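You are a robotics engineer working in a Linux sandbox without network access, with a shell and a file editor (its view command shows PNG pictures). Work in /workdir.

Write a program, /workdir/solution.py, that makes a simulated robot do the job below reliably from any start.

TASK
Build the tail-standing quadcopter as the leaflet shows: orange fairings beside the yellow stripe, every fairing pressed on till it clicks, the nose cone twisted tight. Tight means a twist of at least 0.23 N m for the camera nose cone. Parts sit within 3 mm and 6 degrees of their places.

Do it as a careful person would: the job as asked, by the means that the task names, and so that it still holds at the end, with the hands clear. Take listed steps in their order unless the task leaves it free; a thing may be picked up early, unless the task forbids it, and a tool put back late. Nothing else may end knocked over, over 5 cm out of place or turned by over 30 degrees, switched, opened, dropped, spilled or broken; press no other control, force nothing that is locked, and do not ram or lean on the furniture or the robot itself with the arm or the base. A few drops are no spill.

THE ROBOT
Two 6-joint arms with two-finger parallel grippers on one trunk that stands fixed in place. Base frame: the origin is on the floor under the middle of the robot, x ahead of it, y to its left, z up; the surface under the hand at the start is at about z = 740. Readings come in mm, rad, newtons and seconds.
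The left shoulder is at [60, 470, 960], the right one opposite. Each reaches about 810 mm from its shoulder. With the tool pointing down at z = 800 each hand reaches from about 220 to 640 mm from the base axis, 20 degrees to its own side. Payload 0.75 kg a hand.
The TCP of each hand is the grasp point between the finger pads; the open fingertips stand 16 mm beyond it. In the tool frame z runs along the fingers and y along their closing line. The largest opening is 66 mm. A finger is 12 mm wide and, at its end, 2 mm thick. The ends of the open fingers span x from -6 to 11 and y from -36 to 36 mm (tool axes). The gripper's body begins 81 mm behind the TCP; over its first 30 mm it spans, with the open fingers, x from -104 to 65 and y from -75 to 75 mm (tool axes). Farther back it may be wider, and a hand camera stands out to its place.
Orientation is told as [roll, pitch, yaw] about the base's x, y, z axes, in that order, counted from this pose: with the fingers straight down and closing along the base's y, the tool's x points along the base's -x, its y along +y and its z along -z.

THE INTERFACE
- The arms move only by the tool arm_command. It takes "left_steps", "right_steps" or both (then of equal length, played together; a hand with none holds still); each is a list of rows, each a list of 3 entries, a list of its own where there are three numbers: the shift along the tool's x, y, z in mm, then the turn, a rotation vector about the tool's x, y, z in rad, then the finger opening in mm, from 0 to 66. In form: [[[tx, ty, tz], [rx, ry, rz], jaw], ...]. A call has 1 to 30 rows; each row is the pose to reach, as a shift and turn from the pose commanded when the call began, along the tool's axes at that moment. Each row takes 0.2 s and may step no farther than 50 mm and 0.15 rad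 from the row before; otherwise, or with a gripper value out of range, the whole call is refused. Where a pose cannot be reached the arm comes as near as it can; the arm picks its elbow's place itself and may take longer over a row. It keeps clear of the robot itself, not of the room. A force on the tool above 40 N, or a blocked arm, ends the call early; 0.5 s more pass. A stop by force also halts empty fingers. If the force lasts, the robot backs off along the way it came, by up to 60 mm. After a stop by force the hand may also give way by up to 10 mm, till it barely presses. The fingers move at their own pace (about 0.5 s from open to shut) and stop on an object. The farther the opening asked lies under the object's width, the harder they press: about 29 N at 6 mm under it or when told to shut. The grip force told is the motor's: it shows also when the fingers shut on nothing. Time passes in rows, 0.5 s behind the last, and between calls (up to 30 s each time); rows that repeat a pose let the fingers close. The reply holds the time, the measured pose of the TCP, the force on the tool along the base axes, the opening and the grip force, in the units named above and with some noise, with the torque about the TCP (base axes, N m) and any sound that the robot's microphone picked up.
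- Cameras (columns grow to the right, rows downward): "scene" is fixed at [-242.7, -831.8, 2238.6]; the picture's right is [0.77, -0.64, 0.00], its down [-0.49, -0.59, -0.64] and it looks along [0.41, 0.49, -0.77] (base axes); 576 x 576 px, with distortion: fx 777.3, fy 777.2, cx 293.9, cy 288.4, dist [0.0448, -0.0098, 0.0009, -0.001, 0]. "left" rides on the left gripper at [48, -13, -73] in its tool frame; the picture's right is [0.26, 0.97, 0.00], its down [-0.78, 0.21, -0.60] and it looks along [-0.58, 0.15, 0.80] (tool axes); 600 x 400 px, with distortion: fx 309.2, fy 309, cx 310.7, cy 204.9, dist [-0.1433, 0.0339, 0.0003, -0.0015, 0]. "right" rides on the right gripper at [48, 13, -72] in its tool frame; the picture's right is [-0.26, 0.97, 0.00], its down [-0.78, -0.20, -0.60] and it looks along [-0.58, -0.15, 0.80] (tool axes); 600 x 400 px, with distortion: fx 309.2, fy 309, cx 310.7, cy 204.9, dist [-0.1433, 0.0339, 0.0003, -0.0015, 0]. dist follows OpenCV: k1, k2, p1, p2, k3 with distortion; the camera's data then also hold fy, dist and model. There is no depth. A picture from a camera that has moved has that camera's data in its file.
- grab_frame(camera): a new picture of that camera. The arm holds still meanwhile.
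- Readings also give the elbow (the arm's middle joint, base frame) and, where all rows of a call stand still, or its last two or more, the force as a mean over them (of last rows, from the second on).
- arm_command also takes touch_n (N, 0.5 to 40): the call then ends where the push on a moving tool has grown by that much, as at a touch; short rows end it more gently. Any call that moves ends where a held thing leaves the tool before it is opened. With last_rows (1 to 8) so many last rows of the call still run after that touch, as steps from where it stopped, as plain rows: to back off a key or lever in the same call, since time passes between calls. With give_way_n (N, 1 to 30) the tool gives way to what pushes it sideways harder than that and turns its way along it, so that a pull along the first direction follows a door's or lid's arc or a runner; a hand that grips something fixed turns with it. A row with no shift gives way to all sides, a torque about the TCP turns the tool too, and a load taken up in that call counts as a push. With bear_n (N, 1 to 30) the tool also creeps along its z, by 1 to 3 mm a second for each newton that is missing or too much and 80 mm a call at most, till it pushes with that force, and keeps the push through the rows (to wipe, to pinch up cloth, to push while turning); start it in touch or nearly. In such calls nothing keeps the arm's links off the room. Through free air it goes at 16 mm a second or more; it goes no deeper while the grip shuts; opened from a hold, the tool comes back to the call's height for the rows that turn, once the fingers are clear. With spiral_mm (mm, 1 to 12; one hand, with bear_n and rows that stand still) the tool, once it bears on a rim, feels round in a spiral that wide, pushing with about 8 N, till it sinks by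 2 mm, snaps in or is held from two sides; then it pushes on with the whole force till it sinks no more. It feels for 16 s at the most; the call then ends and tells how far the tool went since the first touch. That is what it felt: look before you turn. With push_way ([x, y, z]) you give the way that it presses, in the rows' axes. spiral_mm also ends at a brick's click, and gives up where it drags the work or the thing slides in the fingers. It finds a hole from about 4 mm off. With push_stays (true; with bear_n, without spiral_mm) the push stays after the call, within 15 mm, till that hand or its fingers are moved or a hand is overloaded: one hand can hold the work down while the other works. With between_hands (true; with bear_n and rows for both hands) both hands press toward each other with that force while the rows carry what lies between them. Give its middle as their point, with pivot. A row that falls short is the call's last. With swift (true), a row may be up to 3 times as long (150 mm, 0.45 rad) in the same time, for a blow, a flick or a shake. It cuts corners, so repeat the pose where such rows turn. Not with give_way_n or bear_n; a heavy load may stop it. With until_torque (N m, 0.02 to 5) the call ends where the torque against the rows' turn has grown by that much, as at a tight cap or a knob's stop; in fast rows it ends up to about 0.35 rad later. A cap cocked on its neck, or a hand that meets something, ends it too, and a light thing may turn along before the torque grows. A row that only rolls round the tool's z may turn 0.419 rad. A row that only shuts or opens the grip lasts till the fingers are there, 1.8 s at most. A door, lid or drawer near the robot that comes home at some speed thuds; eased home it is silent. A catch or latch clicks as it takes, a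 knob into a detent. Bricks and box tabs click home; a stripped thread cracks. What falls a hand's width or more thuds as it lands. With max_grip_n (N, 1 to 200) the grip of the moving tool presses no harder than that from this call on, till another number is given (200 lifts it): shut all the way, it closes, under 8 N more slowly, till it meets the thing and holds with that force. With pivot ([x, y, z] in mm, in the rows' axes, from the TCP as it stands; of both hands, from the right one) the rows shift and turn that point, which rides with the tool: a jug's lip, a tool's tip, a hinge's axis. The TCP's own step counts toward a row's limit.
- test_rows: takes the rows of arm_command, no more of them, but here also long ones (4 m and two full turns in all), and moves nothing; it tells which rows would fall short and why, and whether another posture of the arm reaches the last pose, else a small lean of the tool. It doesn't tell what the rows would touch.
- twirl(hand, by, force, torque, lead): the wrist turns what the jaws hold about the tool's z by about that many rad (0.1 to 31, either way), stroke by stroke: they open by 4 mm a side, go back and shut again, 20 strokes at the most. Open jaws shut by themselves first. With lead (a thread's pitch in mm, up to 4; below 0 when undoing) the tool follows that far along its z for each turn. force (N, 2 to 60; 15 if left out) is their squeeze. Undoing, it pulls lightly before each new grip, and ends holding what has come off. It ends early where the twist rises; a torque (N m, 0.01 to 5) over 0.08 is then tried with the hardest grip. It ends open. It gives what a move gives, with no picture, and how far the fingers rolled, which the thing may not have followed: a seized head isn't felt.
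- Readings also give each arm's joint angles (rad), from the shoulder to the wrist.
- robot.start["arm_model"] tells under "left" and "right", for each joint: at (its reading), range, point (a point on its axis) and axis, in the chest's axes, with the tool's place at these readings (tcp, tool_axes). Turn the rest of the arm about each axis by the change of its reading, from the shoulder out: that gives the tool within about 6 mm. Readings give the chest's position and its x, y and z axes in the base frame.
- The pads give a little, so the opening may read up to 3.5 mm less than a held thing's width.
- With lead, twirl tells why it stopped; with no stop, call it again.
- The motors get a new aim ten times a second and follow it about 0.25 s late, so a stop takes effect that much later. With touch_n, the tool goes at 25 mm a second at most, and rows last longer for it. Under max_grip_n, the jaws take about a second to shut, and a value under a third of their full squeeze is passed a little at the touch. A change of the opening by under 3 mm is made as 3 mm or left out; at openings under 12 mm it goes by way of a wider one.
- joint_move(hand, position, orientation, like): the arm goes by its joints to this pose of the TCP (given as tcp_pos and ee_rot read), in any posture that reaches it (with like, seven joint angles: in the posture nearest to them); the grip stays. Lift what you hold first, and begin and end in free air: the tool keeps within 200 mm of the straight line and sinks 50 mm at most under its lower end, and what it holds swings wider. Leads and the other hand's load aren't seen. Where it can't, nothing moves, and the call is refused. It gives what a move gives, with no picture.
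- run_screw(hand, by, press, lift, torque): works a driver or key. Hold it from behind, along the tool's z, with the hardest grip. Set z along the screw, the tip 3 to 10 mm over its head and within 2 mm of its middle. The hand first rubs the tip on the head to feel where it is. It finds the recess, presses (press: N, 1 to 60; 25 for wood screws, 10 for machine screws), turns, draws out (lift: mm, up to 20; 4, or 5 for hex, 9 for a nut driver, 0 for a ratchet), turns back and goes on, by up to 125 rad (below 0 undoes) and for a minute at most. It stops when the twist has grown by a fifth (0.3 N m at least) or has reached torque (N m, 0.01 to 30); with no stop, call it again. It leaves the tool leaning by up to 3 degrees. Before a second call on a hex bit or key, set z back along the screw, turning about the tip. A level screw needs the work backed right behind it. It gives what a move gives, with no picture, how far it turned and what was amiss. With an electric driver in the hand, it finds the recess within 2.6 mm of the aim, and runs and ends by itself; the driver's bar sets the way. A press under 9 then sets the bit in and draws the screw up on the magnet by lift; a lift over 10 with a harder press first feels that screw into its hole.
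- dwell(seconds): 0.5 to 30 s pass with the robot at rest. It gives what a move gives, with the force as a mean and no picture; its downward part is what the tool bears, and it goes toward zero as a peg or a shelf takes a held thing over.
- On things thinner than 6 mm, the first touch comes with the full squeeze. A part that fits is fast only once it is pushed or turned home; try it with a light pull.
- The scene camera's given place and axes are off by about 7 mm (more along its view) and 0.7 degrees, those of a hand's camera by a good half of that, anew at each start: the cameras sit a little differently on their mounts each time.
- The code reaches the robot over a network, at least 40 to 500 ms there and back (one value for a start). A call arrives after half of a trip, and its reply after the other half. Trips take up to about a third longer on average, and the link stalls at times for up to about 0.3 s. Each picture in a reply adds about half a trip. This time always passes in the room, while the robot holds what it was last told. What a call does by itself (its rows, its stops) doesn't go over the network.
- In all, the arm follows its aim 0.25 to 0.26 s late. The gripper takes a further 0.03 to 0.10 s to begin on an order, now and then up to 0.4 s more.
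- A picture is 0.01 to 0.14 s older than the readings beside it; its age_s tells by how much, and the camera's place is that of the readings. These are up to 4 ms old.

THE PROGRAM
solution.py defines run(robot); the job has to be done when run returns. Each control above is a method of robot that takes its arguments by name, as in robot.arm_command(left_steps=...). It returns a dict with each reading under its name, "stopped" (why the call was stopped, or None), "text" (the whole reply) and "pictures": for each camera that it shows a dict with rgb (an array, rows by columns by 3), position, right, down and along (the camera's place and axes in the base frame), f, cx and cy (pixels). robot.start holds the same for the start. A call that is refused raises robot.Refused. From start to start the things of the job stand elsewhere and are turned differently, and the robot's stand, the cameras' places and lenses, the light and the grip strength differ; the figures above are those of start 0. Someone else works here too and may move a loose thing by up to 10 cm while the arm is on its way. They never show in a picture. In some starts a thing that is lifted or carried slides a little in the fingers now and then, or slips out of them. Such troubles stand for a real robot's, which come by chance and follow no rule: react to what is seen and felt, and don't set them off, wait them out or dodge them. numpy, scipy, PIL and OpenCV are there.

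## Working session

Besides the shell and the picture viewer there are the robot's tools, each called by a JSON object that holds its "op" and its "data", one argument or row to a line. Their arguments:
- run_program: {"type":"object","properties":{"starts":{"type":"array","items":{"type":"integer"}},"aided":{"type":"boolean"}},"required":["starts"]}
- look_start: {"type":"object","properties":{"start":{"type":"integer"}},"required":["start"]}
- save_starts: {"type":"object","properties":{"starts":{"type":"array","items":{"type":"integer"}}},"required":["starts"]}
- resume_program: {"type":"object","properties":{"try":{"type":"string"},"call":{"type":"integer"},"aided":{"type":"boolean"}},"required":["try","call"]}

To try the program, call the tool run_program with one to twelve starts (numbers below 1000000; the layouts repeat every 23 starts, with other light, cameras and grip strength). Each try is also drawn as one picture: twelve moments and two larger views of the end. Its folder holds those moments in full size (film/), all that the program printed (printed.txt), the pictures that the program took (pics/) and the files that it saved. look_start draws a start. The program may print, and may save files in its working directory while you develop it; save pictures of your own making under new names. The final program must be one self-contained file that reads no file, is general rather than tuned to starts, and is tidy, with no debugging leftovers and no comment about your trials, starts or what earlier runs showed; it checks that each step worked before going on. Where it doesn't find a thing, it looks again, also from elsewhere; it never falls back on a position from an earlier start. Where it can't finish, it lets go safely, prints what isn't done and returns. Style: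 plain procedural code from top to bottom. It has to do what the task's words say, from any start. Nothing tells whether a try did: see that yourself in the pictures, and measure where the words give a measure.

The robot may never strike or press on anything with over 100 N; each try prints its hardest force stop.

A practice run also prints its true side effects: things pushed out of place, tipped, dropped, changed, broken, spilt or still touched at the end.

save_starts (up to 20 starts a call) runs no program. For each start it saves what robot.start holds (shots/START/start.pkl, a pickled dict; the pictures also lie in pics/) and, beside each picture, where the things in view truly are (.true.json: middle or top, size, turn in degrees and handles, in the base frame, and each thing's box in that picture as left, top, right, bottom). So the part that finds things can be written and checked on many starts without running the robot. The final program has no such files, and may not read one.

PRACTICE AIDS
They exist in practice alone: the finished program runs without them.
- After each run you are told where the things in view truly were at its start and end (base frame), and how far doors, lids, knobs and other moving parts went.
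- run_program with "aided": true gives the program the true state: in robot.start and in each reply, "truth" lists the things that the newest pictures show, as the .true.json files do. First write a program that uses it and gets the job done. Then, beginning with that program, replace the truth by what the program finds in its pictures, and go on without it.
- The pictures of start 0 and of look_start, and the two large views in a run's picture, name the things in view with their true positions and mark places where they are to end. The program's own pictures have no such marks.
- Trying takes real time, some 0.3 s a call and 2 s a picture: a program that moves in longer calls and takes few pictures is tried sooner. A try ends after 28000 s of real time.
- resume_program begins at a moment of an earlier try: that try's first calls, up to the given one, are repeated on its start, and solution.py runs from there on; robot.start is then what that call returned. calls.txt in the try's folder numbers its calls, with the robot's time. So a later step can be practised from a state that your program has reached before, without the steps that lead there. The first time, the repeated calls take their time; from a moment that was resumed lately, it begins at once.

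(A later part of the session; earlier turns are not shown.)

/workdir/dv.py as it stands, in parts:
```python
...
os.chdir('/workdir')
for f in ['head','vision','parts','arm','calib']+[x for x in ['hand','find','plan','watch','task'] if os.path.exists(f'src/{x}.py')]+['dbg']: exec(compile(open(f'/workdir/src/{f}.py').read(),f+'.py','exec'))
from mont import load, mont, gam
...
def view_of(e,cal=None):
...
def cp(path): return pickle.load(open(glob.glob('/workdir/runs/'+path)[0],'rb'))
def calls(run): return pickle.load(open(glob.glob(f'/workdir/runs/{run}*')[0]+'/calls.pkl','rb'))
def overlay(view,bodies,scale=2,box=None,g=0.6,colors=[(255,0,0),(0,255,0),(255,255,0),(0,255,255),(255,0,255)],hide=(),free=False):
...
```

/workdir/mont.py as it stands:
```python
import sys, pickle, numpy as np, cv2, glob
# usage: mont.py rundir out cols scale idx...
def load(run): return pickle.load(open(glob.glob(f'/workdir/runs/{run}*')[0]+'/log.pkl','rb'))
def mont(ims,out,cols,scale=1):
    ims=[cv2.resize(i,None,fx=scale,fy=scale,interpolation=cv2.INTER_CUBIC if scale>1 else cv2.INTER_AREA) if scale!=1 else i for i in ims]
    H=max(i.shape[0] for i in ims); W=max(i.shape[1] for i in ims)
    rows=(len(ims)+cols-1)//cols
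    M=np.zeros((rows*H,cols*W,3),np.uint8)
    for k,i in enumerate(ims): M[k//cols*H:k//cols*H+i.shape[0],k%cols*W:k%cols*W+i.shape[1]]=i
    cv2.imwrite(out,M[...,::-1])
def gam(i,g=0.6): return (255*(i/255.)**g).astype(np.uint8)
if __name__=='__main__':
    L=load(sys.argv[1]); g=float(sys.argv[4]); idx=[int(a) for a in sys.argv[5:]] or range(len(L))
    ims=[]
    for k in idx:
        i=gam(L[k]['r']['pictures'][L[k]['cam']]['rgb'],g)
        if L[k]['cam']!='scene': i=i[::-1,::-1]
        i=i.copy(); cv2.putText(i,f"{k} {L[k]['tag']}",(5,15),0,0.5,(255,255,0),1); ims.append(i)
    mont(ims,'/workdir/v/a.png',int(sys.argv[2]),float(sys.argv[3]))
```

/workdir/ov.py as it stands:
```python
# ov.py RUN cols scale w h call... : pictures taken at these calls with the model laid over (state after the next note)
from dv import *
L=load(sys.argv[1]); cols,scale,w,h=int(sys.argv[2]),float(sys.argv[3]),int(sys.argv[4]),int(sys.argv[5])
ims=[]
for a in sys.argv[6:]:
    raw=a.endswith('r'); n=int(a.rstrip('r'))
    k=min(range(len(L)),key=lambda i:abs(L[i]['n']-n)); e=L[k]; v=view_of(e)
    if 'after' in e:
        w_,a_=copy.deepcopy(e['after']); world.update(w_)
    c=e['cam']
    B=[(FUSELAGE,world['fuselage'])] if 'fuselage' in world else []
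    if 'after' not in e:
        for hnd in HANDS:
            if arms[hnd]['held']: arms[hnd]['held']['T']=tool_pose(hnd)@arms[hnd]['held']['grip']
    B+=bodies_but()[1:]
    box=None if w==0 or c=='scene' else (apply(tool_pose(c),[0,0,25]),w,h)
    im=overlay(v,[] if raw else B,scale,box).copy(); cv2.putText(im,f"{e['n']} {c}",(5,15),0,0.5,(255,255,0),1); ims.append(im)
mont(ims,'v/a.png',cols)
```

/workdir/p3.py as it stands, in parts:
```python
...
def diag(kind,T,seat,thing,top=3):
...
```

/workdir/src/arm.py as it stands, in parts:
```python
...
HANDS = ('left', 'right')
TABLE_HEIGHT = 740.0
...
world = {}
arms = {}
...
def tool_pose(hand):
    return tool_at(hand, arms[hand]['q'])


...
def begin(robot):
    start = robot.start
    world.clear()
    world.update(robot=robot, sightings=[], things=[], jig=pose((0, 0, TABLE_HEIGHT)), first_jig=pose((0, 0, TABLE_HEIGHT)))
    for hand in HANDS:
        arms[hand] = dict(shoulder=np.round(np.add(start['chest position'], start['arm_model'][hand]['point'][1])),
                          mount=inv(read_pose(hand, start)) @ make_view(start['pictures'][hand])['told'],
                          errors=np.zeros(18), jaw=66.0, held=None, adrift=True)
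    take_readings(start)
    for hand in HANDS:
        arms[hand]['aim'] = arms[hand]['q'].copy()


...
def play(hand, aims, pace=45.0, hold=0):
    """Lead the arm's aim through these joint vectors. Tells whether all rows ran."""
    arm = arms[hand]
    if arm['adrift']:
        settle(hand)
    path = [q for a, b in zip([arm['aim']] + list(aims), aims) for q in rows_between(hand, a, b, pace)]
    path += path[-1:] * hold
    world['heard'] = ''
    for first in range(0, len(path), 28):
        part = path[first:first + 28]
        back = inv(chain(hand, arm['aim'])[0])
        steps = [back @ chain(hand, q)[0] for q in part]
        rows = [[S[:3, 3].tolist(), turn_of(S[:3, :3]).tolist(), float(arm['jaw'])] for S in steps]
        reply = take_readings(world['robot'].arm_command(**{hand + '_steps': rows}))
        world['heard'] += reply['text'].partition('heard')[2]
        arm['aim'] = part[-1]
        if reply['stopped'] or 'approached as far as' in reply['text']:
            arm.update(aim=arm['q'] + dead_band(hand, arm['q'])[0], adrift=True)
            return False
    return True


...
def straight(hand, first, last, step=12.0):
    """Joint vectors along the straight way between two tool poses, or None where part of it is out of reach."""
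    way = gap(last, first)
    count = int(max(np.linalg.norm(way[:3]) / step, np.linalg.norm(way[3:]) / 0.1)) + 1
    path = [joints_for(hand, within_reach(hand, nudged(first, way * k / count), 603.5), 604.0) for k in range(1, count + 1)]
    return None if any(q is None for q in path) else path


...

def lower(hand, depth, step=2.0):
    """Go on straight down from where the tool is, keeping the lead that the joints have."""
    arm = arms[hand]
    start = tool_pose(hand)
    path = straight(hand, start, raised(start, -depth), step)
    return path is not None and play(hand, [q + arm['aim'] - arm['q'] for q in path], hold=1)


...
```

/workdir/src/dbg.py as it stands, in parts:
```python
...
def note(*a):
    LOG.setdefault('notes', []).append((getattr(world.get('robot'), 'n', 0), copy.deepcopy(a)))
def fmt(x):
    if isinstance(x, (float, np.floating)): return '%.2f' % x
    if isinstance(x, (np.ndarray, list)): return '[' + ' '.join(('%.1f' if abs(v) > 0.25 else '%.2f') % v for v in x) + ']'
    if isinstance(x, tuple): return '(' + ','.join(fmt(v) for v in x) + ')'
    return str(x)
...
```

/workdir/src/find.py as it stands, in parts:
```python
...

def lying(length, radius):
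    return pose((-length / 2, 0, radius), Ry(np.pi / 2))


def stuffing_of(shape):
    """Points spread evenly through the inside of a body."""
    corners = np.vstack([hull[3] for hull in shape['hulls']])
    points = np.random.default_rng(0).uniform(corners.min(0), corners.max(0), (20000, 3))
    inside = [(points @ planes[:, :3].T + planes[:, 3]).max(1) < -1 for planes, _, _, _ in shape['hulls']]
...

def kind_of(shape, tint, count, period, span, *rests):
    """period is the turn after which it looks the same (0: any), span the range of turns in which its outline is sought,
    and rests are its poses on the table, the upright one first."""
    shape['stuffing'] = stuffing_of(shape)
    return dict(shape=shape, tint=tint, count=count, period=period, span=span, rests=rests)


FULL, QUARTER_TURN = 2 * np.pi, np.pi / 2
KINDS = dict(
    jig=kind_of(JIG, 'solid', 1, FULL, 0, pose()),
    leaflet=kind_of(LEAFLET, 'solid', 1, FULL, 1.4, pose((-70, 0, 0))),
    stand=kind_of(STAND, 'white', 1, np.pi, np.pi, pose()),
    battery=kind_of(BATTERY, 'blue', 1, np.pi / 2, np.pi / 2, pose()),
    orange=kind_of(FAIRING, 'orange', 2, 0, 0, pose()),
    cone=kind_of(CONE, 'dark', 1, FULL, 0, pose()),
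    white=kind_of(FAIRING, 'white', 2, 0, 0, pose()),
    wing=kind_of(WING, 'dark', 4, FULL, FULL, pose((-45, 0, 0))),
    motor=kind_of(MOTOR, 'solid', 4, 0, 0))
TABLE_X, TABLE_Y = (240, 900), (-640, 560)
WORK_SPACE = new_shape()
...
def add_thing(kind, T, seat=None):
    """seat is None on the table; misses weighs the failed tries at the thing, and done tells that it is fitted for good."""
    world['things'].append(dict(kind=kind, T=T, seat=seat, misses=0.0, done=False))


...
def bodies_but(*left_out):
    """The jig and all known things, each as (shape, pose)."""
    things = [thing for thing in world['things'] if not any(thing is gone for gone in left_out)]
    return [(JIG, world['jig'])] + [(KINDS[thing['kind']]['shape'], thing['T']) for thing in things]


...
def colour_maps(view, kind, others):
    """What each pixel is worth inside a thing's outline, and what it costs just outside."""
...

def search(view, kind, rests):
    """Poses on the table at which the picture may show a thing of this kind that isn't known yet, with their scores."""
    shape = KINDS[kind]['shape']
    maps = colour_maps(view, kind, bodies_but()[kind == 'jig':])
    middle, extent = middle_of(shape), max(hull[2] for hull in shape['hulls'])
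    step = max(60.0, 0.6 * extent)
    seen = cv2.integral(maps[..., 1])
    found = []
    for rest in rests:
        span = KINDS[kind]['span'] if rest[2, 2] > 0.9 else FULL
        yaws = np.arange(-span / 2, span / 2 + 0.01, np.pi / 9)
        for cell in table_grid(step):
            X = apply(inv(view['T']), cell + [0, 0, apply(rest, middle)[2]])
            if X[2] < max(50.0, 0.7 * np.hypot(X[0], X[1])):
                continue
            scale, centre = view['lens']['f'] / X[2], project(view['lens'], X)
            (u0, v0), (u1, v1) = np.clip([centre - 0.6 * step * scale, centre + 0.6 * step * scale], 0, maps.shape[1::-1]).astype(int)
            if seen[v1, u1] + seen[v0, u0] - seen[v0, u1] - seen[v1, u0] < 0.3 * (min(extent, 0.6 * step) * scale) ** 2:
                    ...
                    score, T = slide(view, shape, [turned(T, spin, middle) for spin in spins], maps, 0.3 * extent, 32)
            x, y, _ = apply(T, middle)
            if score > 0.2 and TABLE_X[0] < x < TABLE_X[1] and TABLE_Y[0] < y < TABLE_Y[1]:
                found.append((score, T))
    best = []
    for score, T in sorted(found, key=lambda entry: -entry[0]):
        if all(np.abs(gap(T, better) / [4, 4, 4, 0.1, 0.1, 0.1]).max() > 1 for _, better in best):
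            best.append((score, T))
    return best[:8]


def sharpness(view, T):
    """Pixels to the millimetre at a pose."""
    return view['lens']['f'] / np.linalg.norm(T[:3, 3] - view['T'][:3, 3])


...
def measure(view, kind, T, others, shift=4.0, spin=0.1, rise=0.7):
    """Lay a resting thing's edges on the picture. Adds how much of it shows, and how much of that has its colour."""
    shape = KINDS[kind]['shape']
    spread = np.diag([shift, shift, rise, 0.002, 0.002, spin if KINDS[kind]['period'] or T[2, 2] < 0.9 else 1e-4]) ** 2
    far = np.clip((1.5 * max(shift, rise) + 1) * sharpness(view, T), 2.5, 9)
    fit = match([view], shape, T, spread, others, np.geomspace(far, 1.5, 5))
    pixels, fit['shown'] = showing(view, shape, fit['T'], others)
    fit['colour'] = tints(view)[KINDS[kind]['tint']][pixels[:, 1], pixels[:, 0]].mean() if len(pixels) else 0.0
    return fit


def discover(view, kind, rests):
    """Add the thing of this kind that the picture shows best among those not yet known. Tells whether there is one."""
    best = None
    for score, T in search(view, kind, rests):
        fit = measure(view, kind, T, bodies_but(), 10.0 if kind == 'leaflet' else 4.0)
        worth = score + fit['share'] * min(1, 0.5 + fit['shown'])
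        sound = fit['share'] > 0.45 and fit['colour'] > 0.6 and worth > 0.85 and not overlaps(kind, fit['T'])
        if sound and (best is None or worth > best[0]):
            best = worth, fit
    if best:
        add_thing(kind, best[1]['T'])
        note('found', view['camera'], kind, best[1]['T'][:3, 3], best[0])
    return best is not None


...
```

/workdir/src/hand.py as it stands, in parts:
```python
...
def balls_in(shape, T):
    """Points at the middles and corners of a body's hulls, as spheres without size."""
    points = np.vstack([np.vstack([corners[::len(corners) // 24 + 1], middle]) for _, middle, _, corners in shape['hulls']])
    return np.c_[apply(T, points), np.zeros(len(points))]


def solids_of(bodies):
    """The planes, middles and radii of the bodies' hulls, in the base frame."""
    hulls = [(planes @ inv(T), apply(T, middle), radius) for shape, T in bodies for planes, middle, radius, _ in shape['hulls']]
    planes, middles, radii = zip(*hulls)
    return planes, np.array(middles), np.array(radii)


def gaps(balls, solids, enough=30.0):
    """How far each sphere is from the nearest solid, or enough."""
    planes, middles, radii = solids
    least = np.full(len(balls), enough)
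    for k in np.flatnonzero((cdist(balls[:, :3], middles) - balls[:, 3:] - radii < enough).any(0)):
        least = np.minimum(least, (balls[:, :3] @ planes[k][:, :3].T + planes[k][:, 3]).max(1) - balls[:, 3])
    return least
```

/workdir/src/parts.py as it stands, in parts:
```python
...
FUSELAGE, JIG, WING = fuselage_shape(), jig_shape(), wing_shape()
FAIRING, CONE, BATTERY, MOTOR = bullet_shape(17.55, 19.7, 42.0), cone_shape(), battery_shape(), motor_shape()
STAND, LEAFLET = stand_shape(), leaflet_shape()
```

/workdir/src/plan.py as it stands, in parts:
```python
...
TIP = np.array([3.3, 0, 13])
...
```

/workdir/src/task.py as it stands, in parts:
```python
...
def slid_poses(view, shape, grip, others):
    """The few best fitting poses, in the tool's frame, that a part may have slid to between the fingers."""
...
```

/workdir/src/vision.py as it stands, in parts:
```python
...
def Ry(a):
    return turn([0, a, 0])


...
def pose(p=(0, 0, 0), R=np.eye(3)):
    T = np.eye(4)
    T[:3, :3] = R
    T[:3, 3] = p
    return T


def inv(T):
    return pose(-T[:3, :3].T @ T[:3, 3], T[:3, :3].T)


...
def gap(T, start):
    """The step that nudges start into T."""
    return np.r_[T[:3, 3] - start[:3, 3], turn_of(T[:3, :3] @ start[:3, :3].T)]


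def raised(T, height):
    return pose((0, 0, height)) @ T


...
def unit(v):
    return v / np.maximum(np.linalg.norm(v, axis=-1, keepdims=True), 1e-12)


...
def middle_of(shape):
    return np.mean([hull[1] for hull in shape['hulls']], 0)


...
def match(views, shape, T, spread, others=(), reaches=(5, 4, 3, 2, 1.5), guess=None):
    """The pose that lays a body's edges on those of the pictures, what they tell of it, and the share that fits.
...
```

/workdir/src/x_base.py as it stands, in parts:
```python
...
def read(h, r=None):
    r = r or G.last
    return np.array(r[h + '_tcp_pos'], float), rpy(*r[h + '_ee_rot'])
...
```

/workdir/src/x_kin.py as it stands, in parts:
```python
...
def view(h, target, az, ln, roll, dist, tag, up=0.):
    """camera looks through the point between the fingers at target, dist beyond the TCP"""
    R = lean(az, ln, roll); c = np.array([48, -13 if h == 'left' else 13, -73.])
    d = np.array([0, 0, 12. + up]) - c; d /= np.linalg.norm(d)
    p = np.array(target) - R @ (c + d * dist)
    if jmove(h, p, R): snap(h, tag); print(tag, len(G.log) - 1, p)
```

View /workdir/v/a.png

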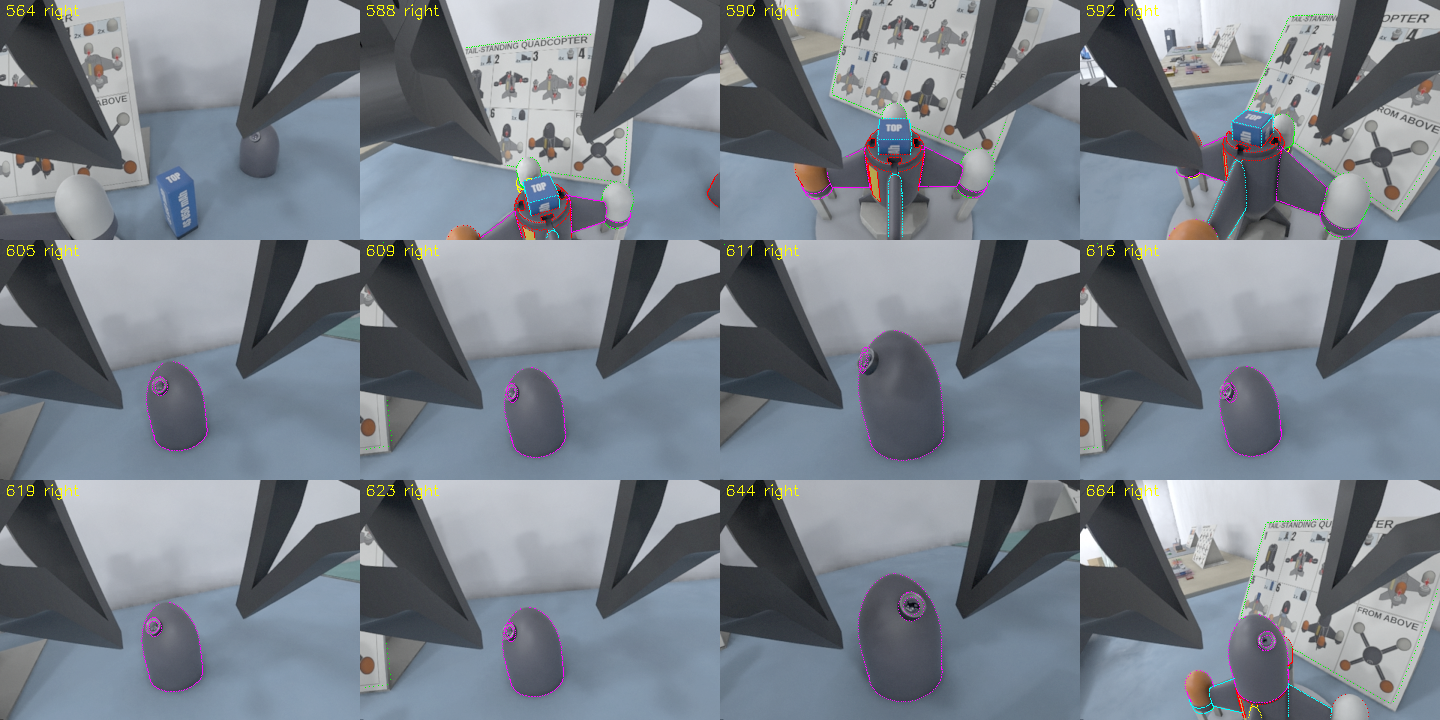

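```bash
cd /workdir && cp -r src src_025 && python3 - <<'E'
import re
def sub(path, old, new, count=1):
    s=open(path).read()
    assert s.count(old)>=1, (path, old[:60])
    open(path,'w').write(s.replace(old,new,count))
f='src/find.py'
sub(f,'''def lying(length, radius):
    return pose((-length / 2, 0, radius), Ry(np.pi / 2))


def stuffing_of(shape):
    """Points spread evenly through the inside of a body."""
    corners = np.vstack([hull[3] for hull in shape['hulls']])
''','''def corners_of(shape):
    return np.vstack([hull[3] for hull in shape['hulls']])


def resting(shape, up):
    """The pose in which a body rests on the table, with its middle over the origin and this direction of its own upward."""
    up = unit(np.array(up, float))
    across = unit(np.cross(up, [1e-6, 0, 1]))
    R = np.array([np.cross(across, up), across, up])
    return pose([*-(R @ middle_of(shape))[:2], -(corners_of(shape) @ up).min()], R)


def is_lying(T):
    return T[2, 2] < 0.7


def stuffing_of(shape):
    """Points spread evenly through the inside of a body."""
    corners = corners_of(shape)
''')
sub(f,'''def kind_of(shape, tint, count, period, span, *rests):
    """period is the turn after which it looks the same (0: any), span the range of turns in which its outline is sought,
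    and rests are its poses on the table, the upright one first."""
    shape['stuffing'] = stuffing_of(shape)
    return dict(shape=shape, tint=tint, count=count, period=period, span=span, rests=rests)


FULL, QUARTER_TURN = 2 * np.pi, np.pi / 2
KINDS = dict(
    jig=kind_of(JIG, 'solid', 1, FULL, 0, pose()),
    leaflet=kind_of(LEAFLET, 'solid', 1, FULL, 1.4, pose((-70, 0, 0))),
    stand=kind_of(STAND, 'white', 1, np.pi, np.pi, pose()),
    battery=kind_of(BATTERY, 'blue', 1, np.pi / 2, np.pi / 2, pose()),
    orange=kind_of(FAIRING, 'orange', 2, 0, 0, pose()),
    cone=kind_of(CONE, 'dark', 1, FULL, 0, pose()),
    white=kind_of(FAIRING, 'white', 2, 0, 0, pose()),
    wing=kind_of(WING, 'dark', 4, FULL, FULL, pose((-45, 0, 0))),
    motor=kind_of(MOTOR, 'solid', 4, 0, 0))
''','''def kind_of(shape, tint, count, period, span, standing, *fallen):
    """period is the turn after which it looks the same (0: any), and span the range of turns in which its outline is sought.
    standing lists its upright pose on the table, and fallen the directions of its own that point up when it has fallen over."""
    shape['stuffing'] = stuffing_of(shape)
    return dict(shape=shape, tint=tint, count=count, period=period, span=span, rests=standing + [resting(shape, up) for up in fallen])


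FULL, QUARTER_TURN = 2 * np.pi, np.pi / 2
KINDS = dict(
    jig=kind_of(JIG, 'solid', 1, FULL, 0, [pose()]),
    leaflet=kind_of(LEAFLET, 'solid', 1, FULL, 1.4, [pose((-70, 0, 0))]),
    stand=kind_of(STAND, 'white', 1, np.pi, np.pi, [pose()]),
    battery=kind_of(BATTERY, 'blue', 1, QUARTER_TURN, QUARTER_TURN, [pose()], (1, 0, 0)),
    orange=kind_of(FAIRING, 'orange', 2, 0, 0, [pose()], (1, 0, 0)),
    cone=kind_of(CONE, 'dark', 1, FULL, 0, [pose()], (1, 0, 0)),
    white=kind_of(FAIRING, 'white', 2, 0, 0, [pose()], (1, 0, 0)),
    wing=kind_of(WING, 'dark', 4, FULL, FULL, [pose((-45, 0, 0))], (0.169, 1, 0), (0.169, -1, 0)),
    motor=kind_of(MOTOR, 'solid', 4, 0, 0, [], (1, 0, 0.143)))
''')
sub(f,'''    """seat is None on the table; misses weighs the failed tries at the thing, and done tells that it is fitted for good."""
    world['things'].append(dict(kind=kind, T=T, seat=seat, misses=0.0, done=False))
''','''    """seat is None on the table, misses lists the holds with which a move failed, and done tells that it is fitted for good."""
    world['things'].append(dict(kind=kind, T=T, seat=seat, misses=[], done=False))
    return world['things'][-1]
''')
sub(f,'''def search(view, kind, rests):
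    """Poses on the table at which the picture may show a thing of this kind that isn't known yet, with their scores."""
    shape = KINDS[kind]['shape']
    maps = colour_maps(view, kind, bodies_but()[kind == 'jig':])
''','''def search(view, kind, rests, others):
    """Poses on the table at which the picture may show a thing of this kind beside the other bodies, with their scores."""
    shape = KINDS[kind]['shape']
    maps = colour_maps(view, kind, others)
''')
sub(f,"span = KINDS[kind]['span'] if rest[2, 2] > 0.9 else FULL","span = FULL if is_lying(rest) else KINDS[kind]['span']")
sub(f,"spin if KINDS[kind]['period'] or T[2, 2] < 0.9 else 1e-4]","spin if KINDS[kind]['period'] or is_lying(T) else 1e-4]")
sub(f,"    return best[:8]\n","    return best[:8 * len(rests)]\n")
s=open(f).read()
i=s.index('def discover(')
s=s[:i]+'''def best_guess(view, kind, others):
    """The best fit of a thing of this kind on the table beside the other bodies, or None. Only close pictures show fallen things."""
    close = view['camera'] in HANDS and world['ready']
    best = None
    for score, T in search(view, kind, [rest for rest in KINDS[kind]['rests'] if close or not is_lying(rest)], others):
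        if not is_lying(T) or sharpness(view, T) > 0.7:
            fit = measure(view, kind, T, others, 10.0 if kind == 'leaflet' else 4.0)
            fit['worth'] = score + fit['share'] * min(1, 0.5 + fit['shown'])
            sound = fit['share'] > 0.45 and fit['colour'] > 0.6 and fit['worth'] > (best['worth'] if best else 0.85)
            if sound and gaps(balls_in(KINDS[kind]['shape'], fit['T']), solids_of(others)).min() > -7:
                best = fit
    return best


def discover(view, kind):
    """Add the thing of this kind that the picture shows best among those not yet known. Tells whether there is one."""
    fit = best_guess(view, kind, bodies_but())
    if fit:
        add_thing(kind, fit['T'])
        note('found', view['camera'], kind, fit['T'][:3, 3], fit['T'][:3, 2], fit['worth'], fit['share'])
    return fit is not None
'''
open(f,'w').write(s)
sub('src/arm.py',"world.update(robot=robot, sightings=[], things=[], jig=pose((0, 0, TABLE_HEIGHT)), first_jig=pose((0, 0, TABLE_HEIGHT)))",
 "world.update(robot=robot, sightings=[], things=[], heard='', ready=False)\n    world['jig'] = world['first_jig'] = pose((0, 0, TABLE_HEIGHT))")
sub('src/arm.py',"    world['heard'] = ''\n","")
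sub('src/arm.py','''def lower(hand, depth, step=2.0):
    """Go on straight down from where the tool is, keeping the lead that the joints have."""
    arm = arms[hand]
    start = tool_pose(hand)
    path = straight(hand, start, raised(start, -depth), step)
''','''def ease(hand, shift):
    """Go on by a small shift from where the tool is, keeping the lead that the joints have."""
    arm = arms[hand]
    start = tool_pose(hand)
    path = straight(hand, start, pose(shift) @ start, 2.0)
''')
E
grep -h 'press' runs/025_start*/notes.txt | grep snap | awk '{print $3}' | sort | uniq -c; grep -h 'release (cap' runs/025_start*/notes.txt | awk '{print $4}' | tr '\n' ' '; grep -h 'seated.*cap' runs/025_start*/notes.txt | awk '{print $7}' | tr '\n' ' '; awk '$1>=380 && $1<=397' runs/025_start8/notes.txt | grep -v recheck; python3 ov.py 025_start8 3 1.5 300 220 387 387r 394r
```

```text
     13 14
      9 19
      2 8
-0.20 0.08 -0.19 0.96 0.17 -0.07 -0.05 -0.43 0.21 -0.17 -0.43 -0.12 -0.11 -0.72 0.06 -0.45 0.14 -0.60 -0.78 -0.49 0.12 0.26 -0.03 0.18 0.5 0.3 -0.19 0.11 0.05 0.3 0.04 0.3 0.3 -0.9 -0.4 0.4 -0.4 0.09 0.8 0.4 0.24 0.8 -1.2 -0.5 0.7 0.8 0.09 0.5 382 seated motor (ring,2) [0.8 1.2 0.08 2.4] 0.63 1.00 0.34
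383 CP 6 open 799.60
383 MOVE white right (table,(295,-180,0.00)) 3.29 12.00
383 travel 100 30.00
389 hover 1 [0.08 -0.4 0.01]
390 gripped white right 33.80 32.60
391 travel 100 30.00
394 held white [0.3 -1.3 21.7 -0.6 -0.7 0.00] 0.72 28.97
394 no station
394 no station
394 no station
394 LOST white [299.5 -189.5 822.6]
397 found right white [299.4 -191.3 740.0] 1.65
```

View /workdir/v/a.png

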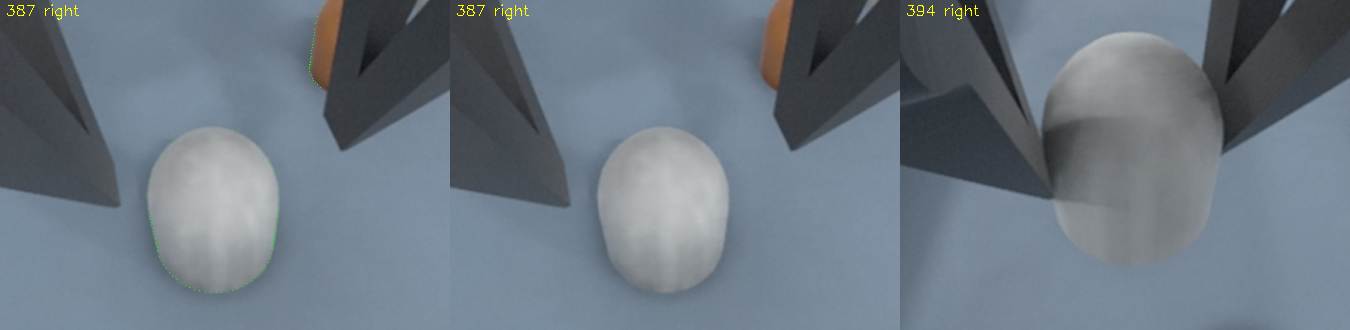

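```bash
cd /workdir && cp -r src src_new && cat > t31.py <<'E'
import os; os.environ['SRC']='src_025'
exec(open('dv.py').read().replace("'/workdir/src/","'/workdir/src_025/"))
for run in sys.argv[1:]:
    L=load(run)
    N=[l.split() for l in open(glob.glob(f'runs/{run}*')[0]+'/notes.txt') if ' held ' in l and '!!' not in l]
    for l in N:
        n=int(l[0]); g=[float(x.strip('[]')) for x in l[3:9]]; sh=float(l[9])
        if max(abs(g[0]),abs(g[2]))>2.5 or abs(g[4])>0.1 or sh<0.45:
            e=[e for e in L if e['n']==n][0]; view=view_of(e); hand=e['cam']; thing=arms[hand]['held']; tool=tool_pose(hand)
            shape, grip = KINDS[thing['kind']]['shape'], thing['grip']
            local = dict(view, T=inv(tool) @ view['T']); others = [(body, inv(tool) @ T) for body, T in bodies_but(thing)]
            lever = np.eye(6); lever[:3, 3:] = np.cross(TIP - grip[:3, 3], np.eye(3)).T
            spread = lever @ np.diag([1.5, 0.6, 1.5, 0.015, 0.05, 0.015]) ** 2 @ lever.T
            b = match([local], shape, grip, spread, others, (9, 7, 5, 4, 3, 2, 1.5))
            fs=[match([local], shape, s, spread, others, (6, 4, 3, 2, 1.5)) for s in slid_poses(local, shape, grip, others)]
            f=max(fs,key=lambda f:f['count']*f['share'])
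            print(run,n,thing['kind'],'stay',fmt(gap(inv(grip)@b['T'],pose())),fmt(b['share']),int(b['count']),'slid',fmt(gap(inv(grip)@f['T'],pose())),fmt(f['share']),int(f['count']))
E
python3 t31.py 025_start{2,5,6,7,8,9,11,13} 2>&1 | cut -c4-170
```

```text
_start2 373 white stay [-0.08 0.7 -3.1 0.03 0.00 -0.00] 0.78 52 slid [-0.05 0.5 -3.1 0.03 0.00 -0.00] 0.82 53
_start2 460 white stay [-0.04 -0.07 -2.7 -0.01 0.00 0.00] 0.80 52 slid [-0.01 -0.19 -2.7 -0.02 0.00 0.00] 0.80 52
_start2 597 white stay [-0.3 1.9 -3.1 0.01 0.01 0.00] 0.78 53 slid [-0.3 2.3 -3.1 0.02 0.01 -0.00] 0.86 58
_start5 380 motor stay [0.03 0.14 0.18 -0.00 0.01 0.00] 0.49 74 slid [-3.7 -2.1 -3.2 0.04 -0.03 0.00] 0.51 82
_start7 586 motor stay [-0.6 -0.7 -0.5 0.05 -0.02 0.00] 0.24 40 slid [2.8 5.0 1.1 0.4 -0.24 0.00] 0.55 80
_start7 636 white stay [0.12 0.4 0.5 0.01 0.01 0.00] 0.53 26 slid [-0.4 11.5 -15.1 0.5 -0.00 0.00] 0.61 29
_start8 121 wing stay [-4.7 0.4 -0.5 0.01 0.05 0.00] 0.67 128 slid [-4.7 0.4 -0.5 0.01 0.05 -0.00] 0.69 132
_start8 155 wing stay [-2.3 1.0 -1.1 0.04 0.04 0.02] 0.57 93 slid [-15.0 0.3 9.2 0.01 0.6 -0.00] 0.68 144
_start8 236 wing stay [-3.5 -0.09 -0.4 0.00 0.03 0.01] 0.60 156 slid [-3.4 -0.08 -0.4 0.00 0.03 0.01] 0.60 155
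_start8 255 wing stay [-4.6 -0.25 -0.8 -0.00 0.03 -0.00] 0.59 93 slid [-4.7 -0.3 -0.8 -0.00 0.03 0.00] 0.60 95
_start8 394 white stay [-0.6 0.6 -0.07 -0.00 0.00 -0.00] 0.44 24 slid [0.3 -1.3 21.7 -0.6 -0.7 0.00] 0.72 28
_start8 470 white stay [-0.3 -0.4 -3.5 -0.02 0.01 0.00] 0.87 39 slid [-0.5 -0.6 -3.6 -0.03 0.02 -0.00] 0.87 45
_start8 660 cone stay [-1.8 0.7 -1.6 -0.01 -0.00 0.00] 0.36 64 slid [-0.4 0.20 -4.2 0.01 0.01 -0.03] 0.69 126
_start11 64 wing stay [-3.0 0.15 -0.01 0.01 0.02 -0.00] 0.77 178 slid [-3.0 0.15 -0.03 0.01 0.02 -0.00] 0.77 177
_start11 224 wing stay [-0.7 0.08 -1.2 -0.01 -0.02 -0.02] 0.35 70 slid [-10.4 0.5 7.7 0.01 0.5 -0.02] 0.73 164
_start11 577 battery stay [-2.9 -0.21 0.9 -0.01 0.03 0.01] 0.88 103 slid [-3.0 -0.20 0.9 -0.01 0.03 0.01] 0.88 103
_start11 621 cone stay [1.5 0.7 -0.3 0.02 -0.01 0.01] 0.25 42 slid [2.2 -0.24 -13.9 0.04 0.02 0.00] 0.38 73
```

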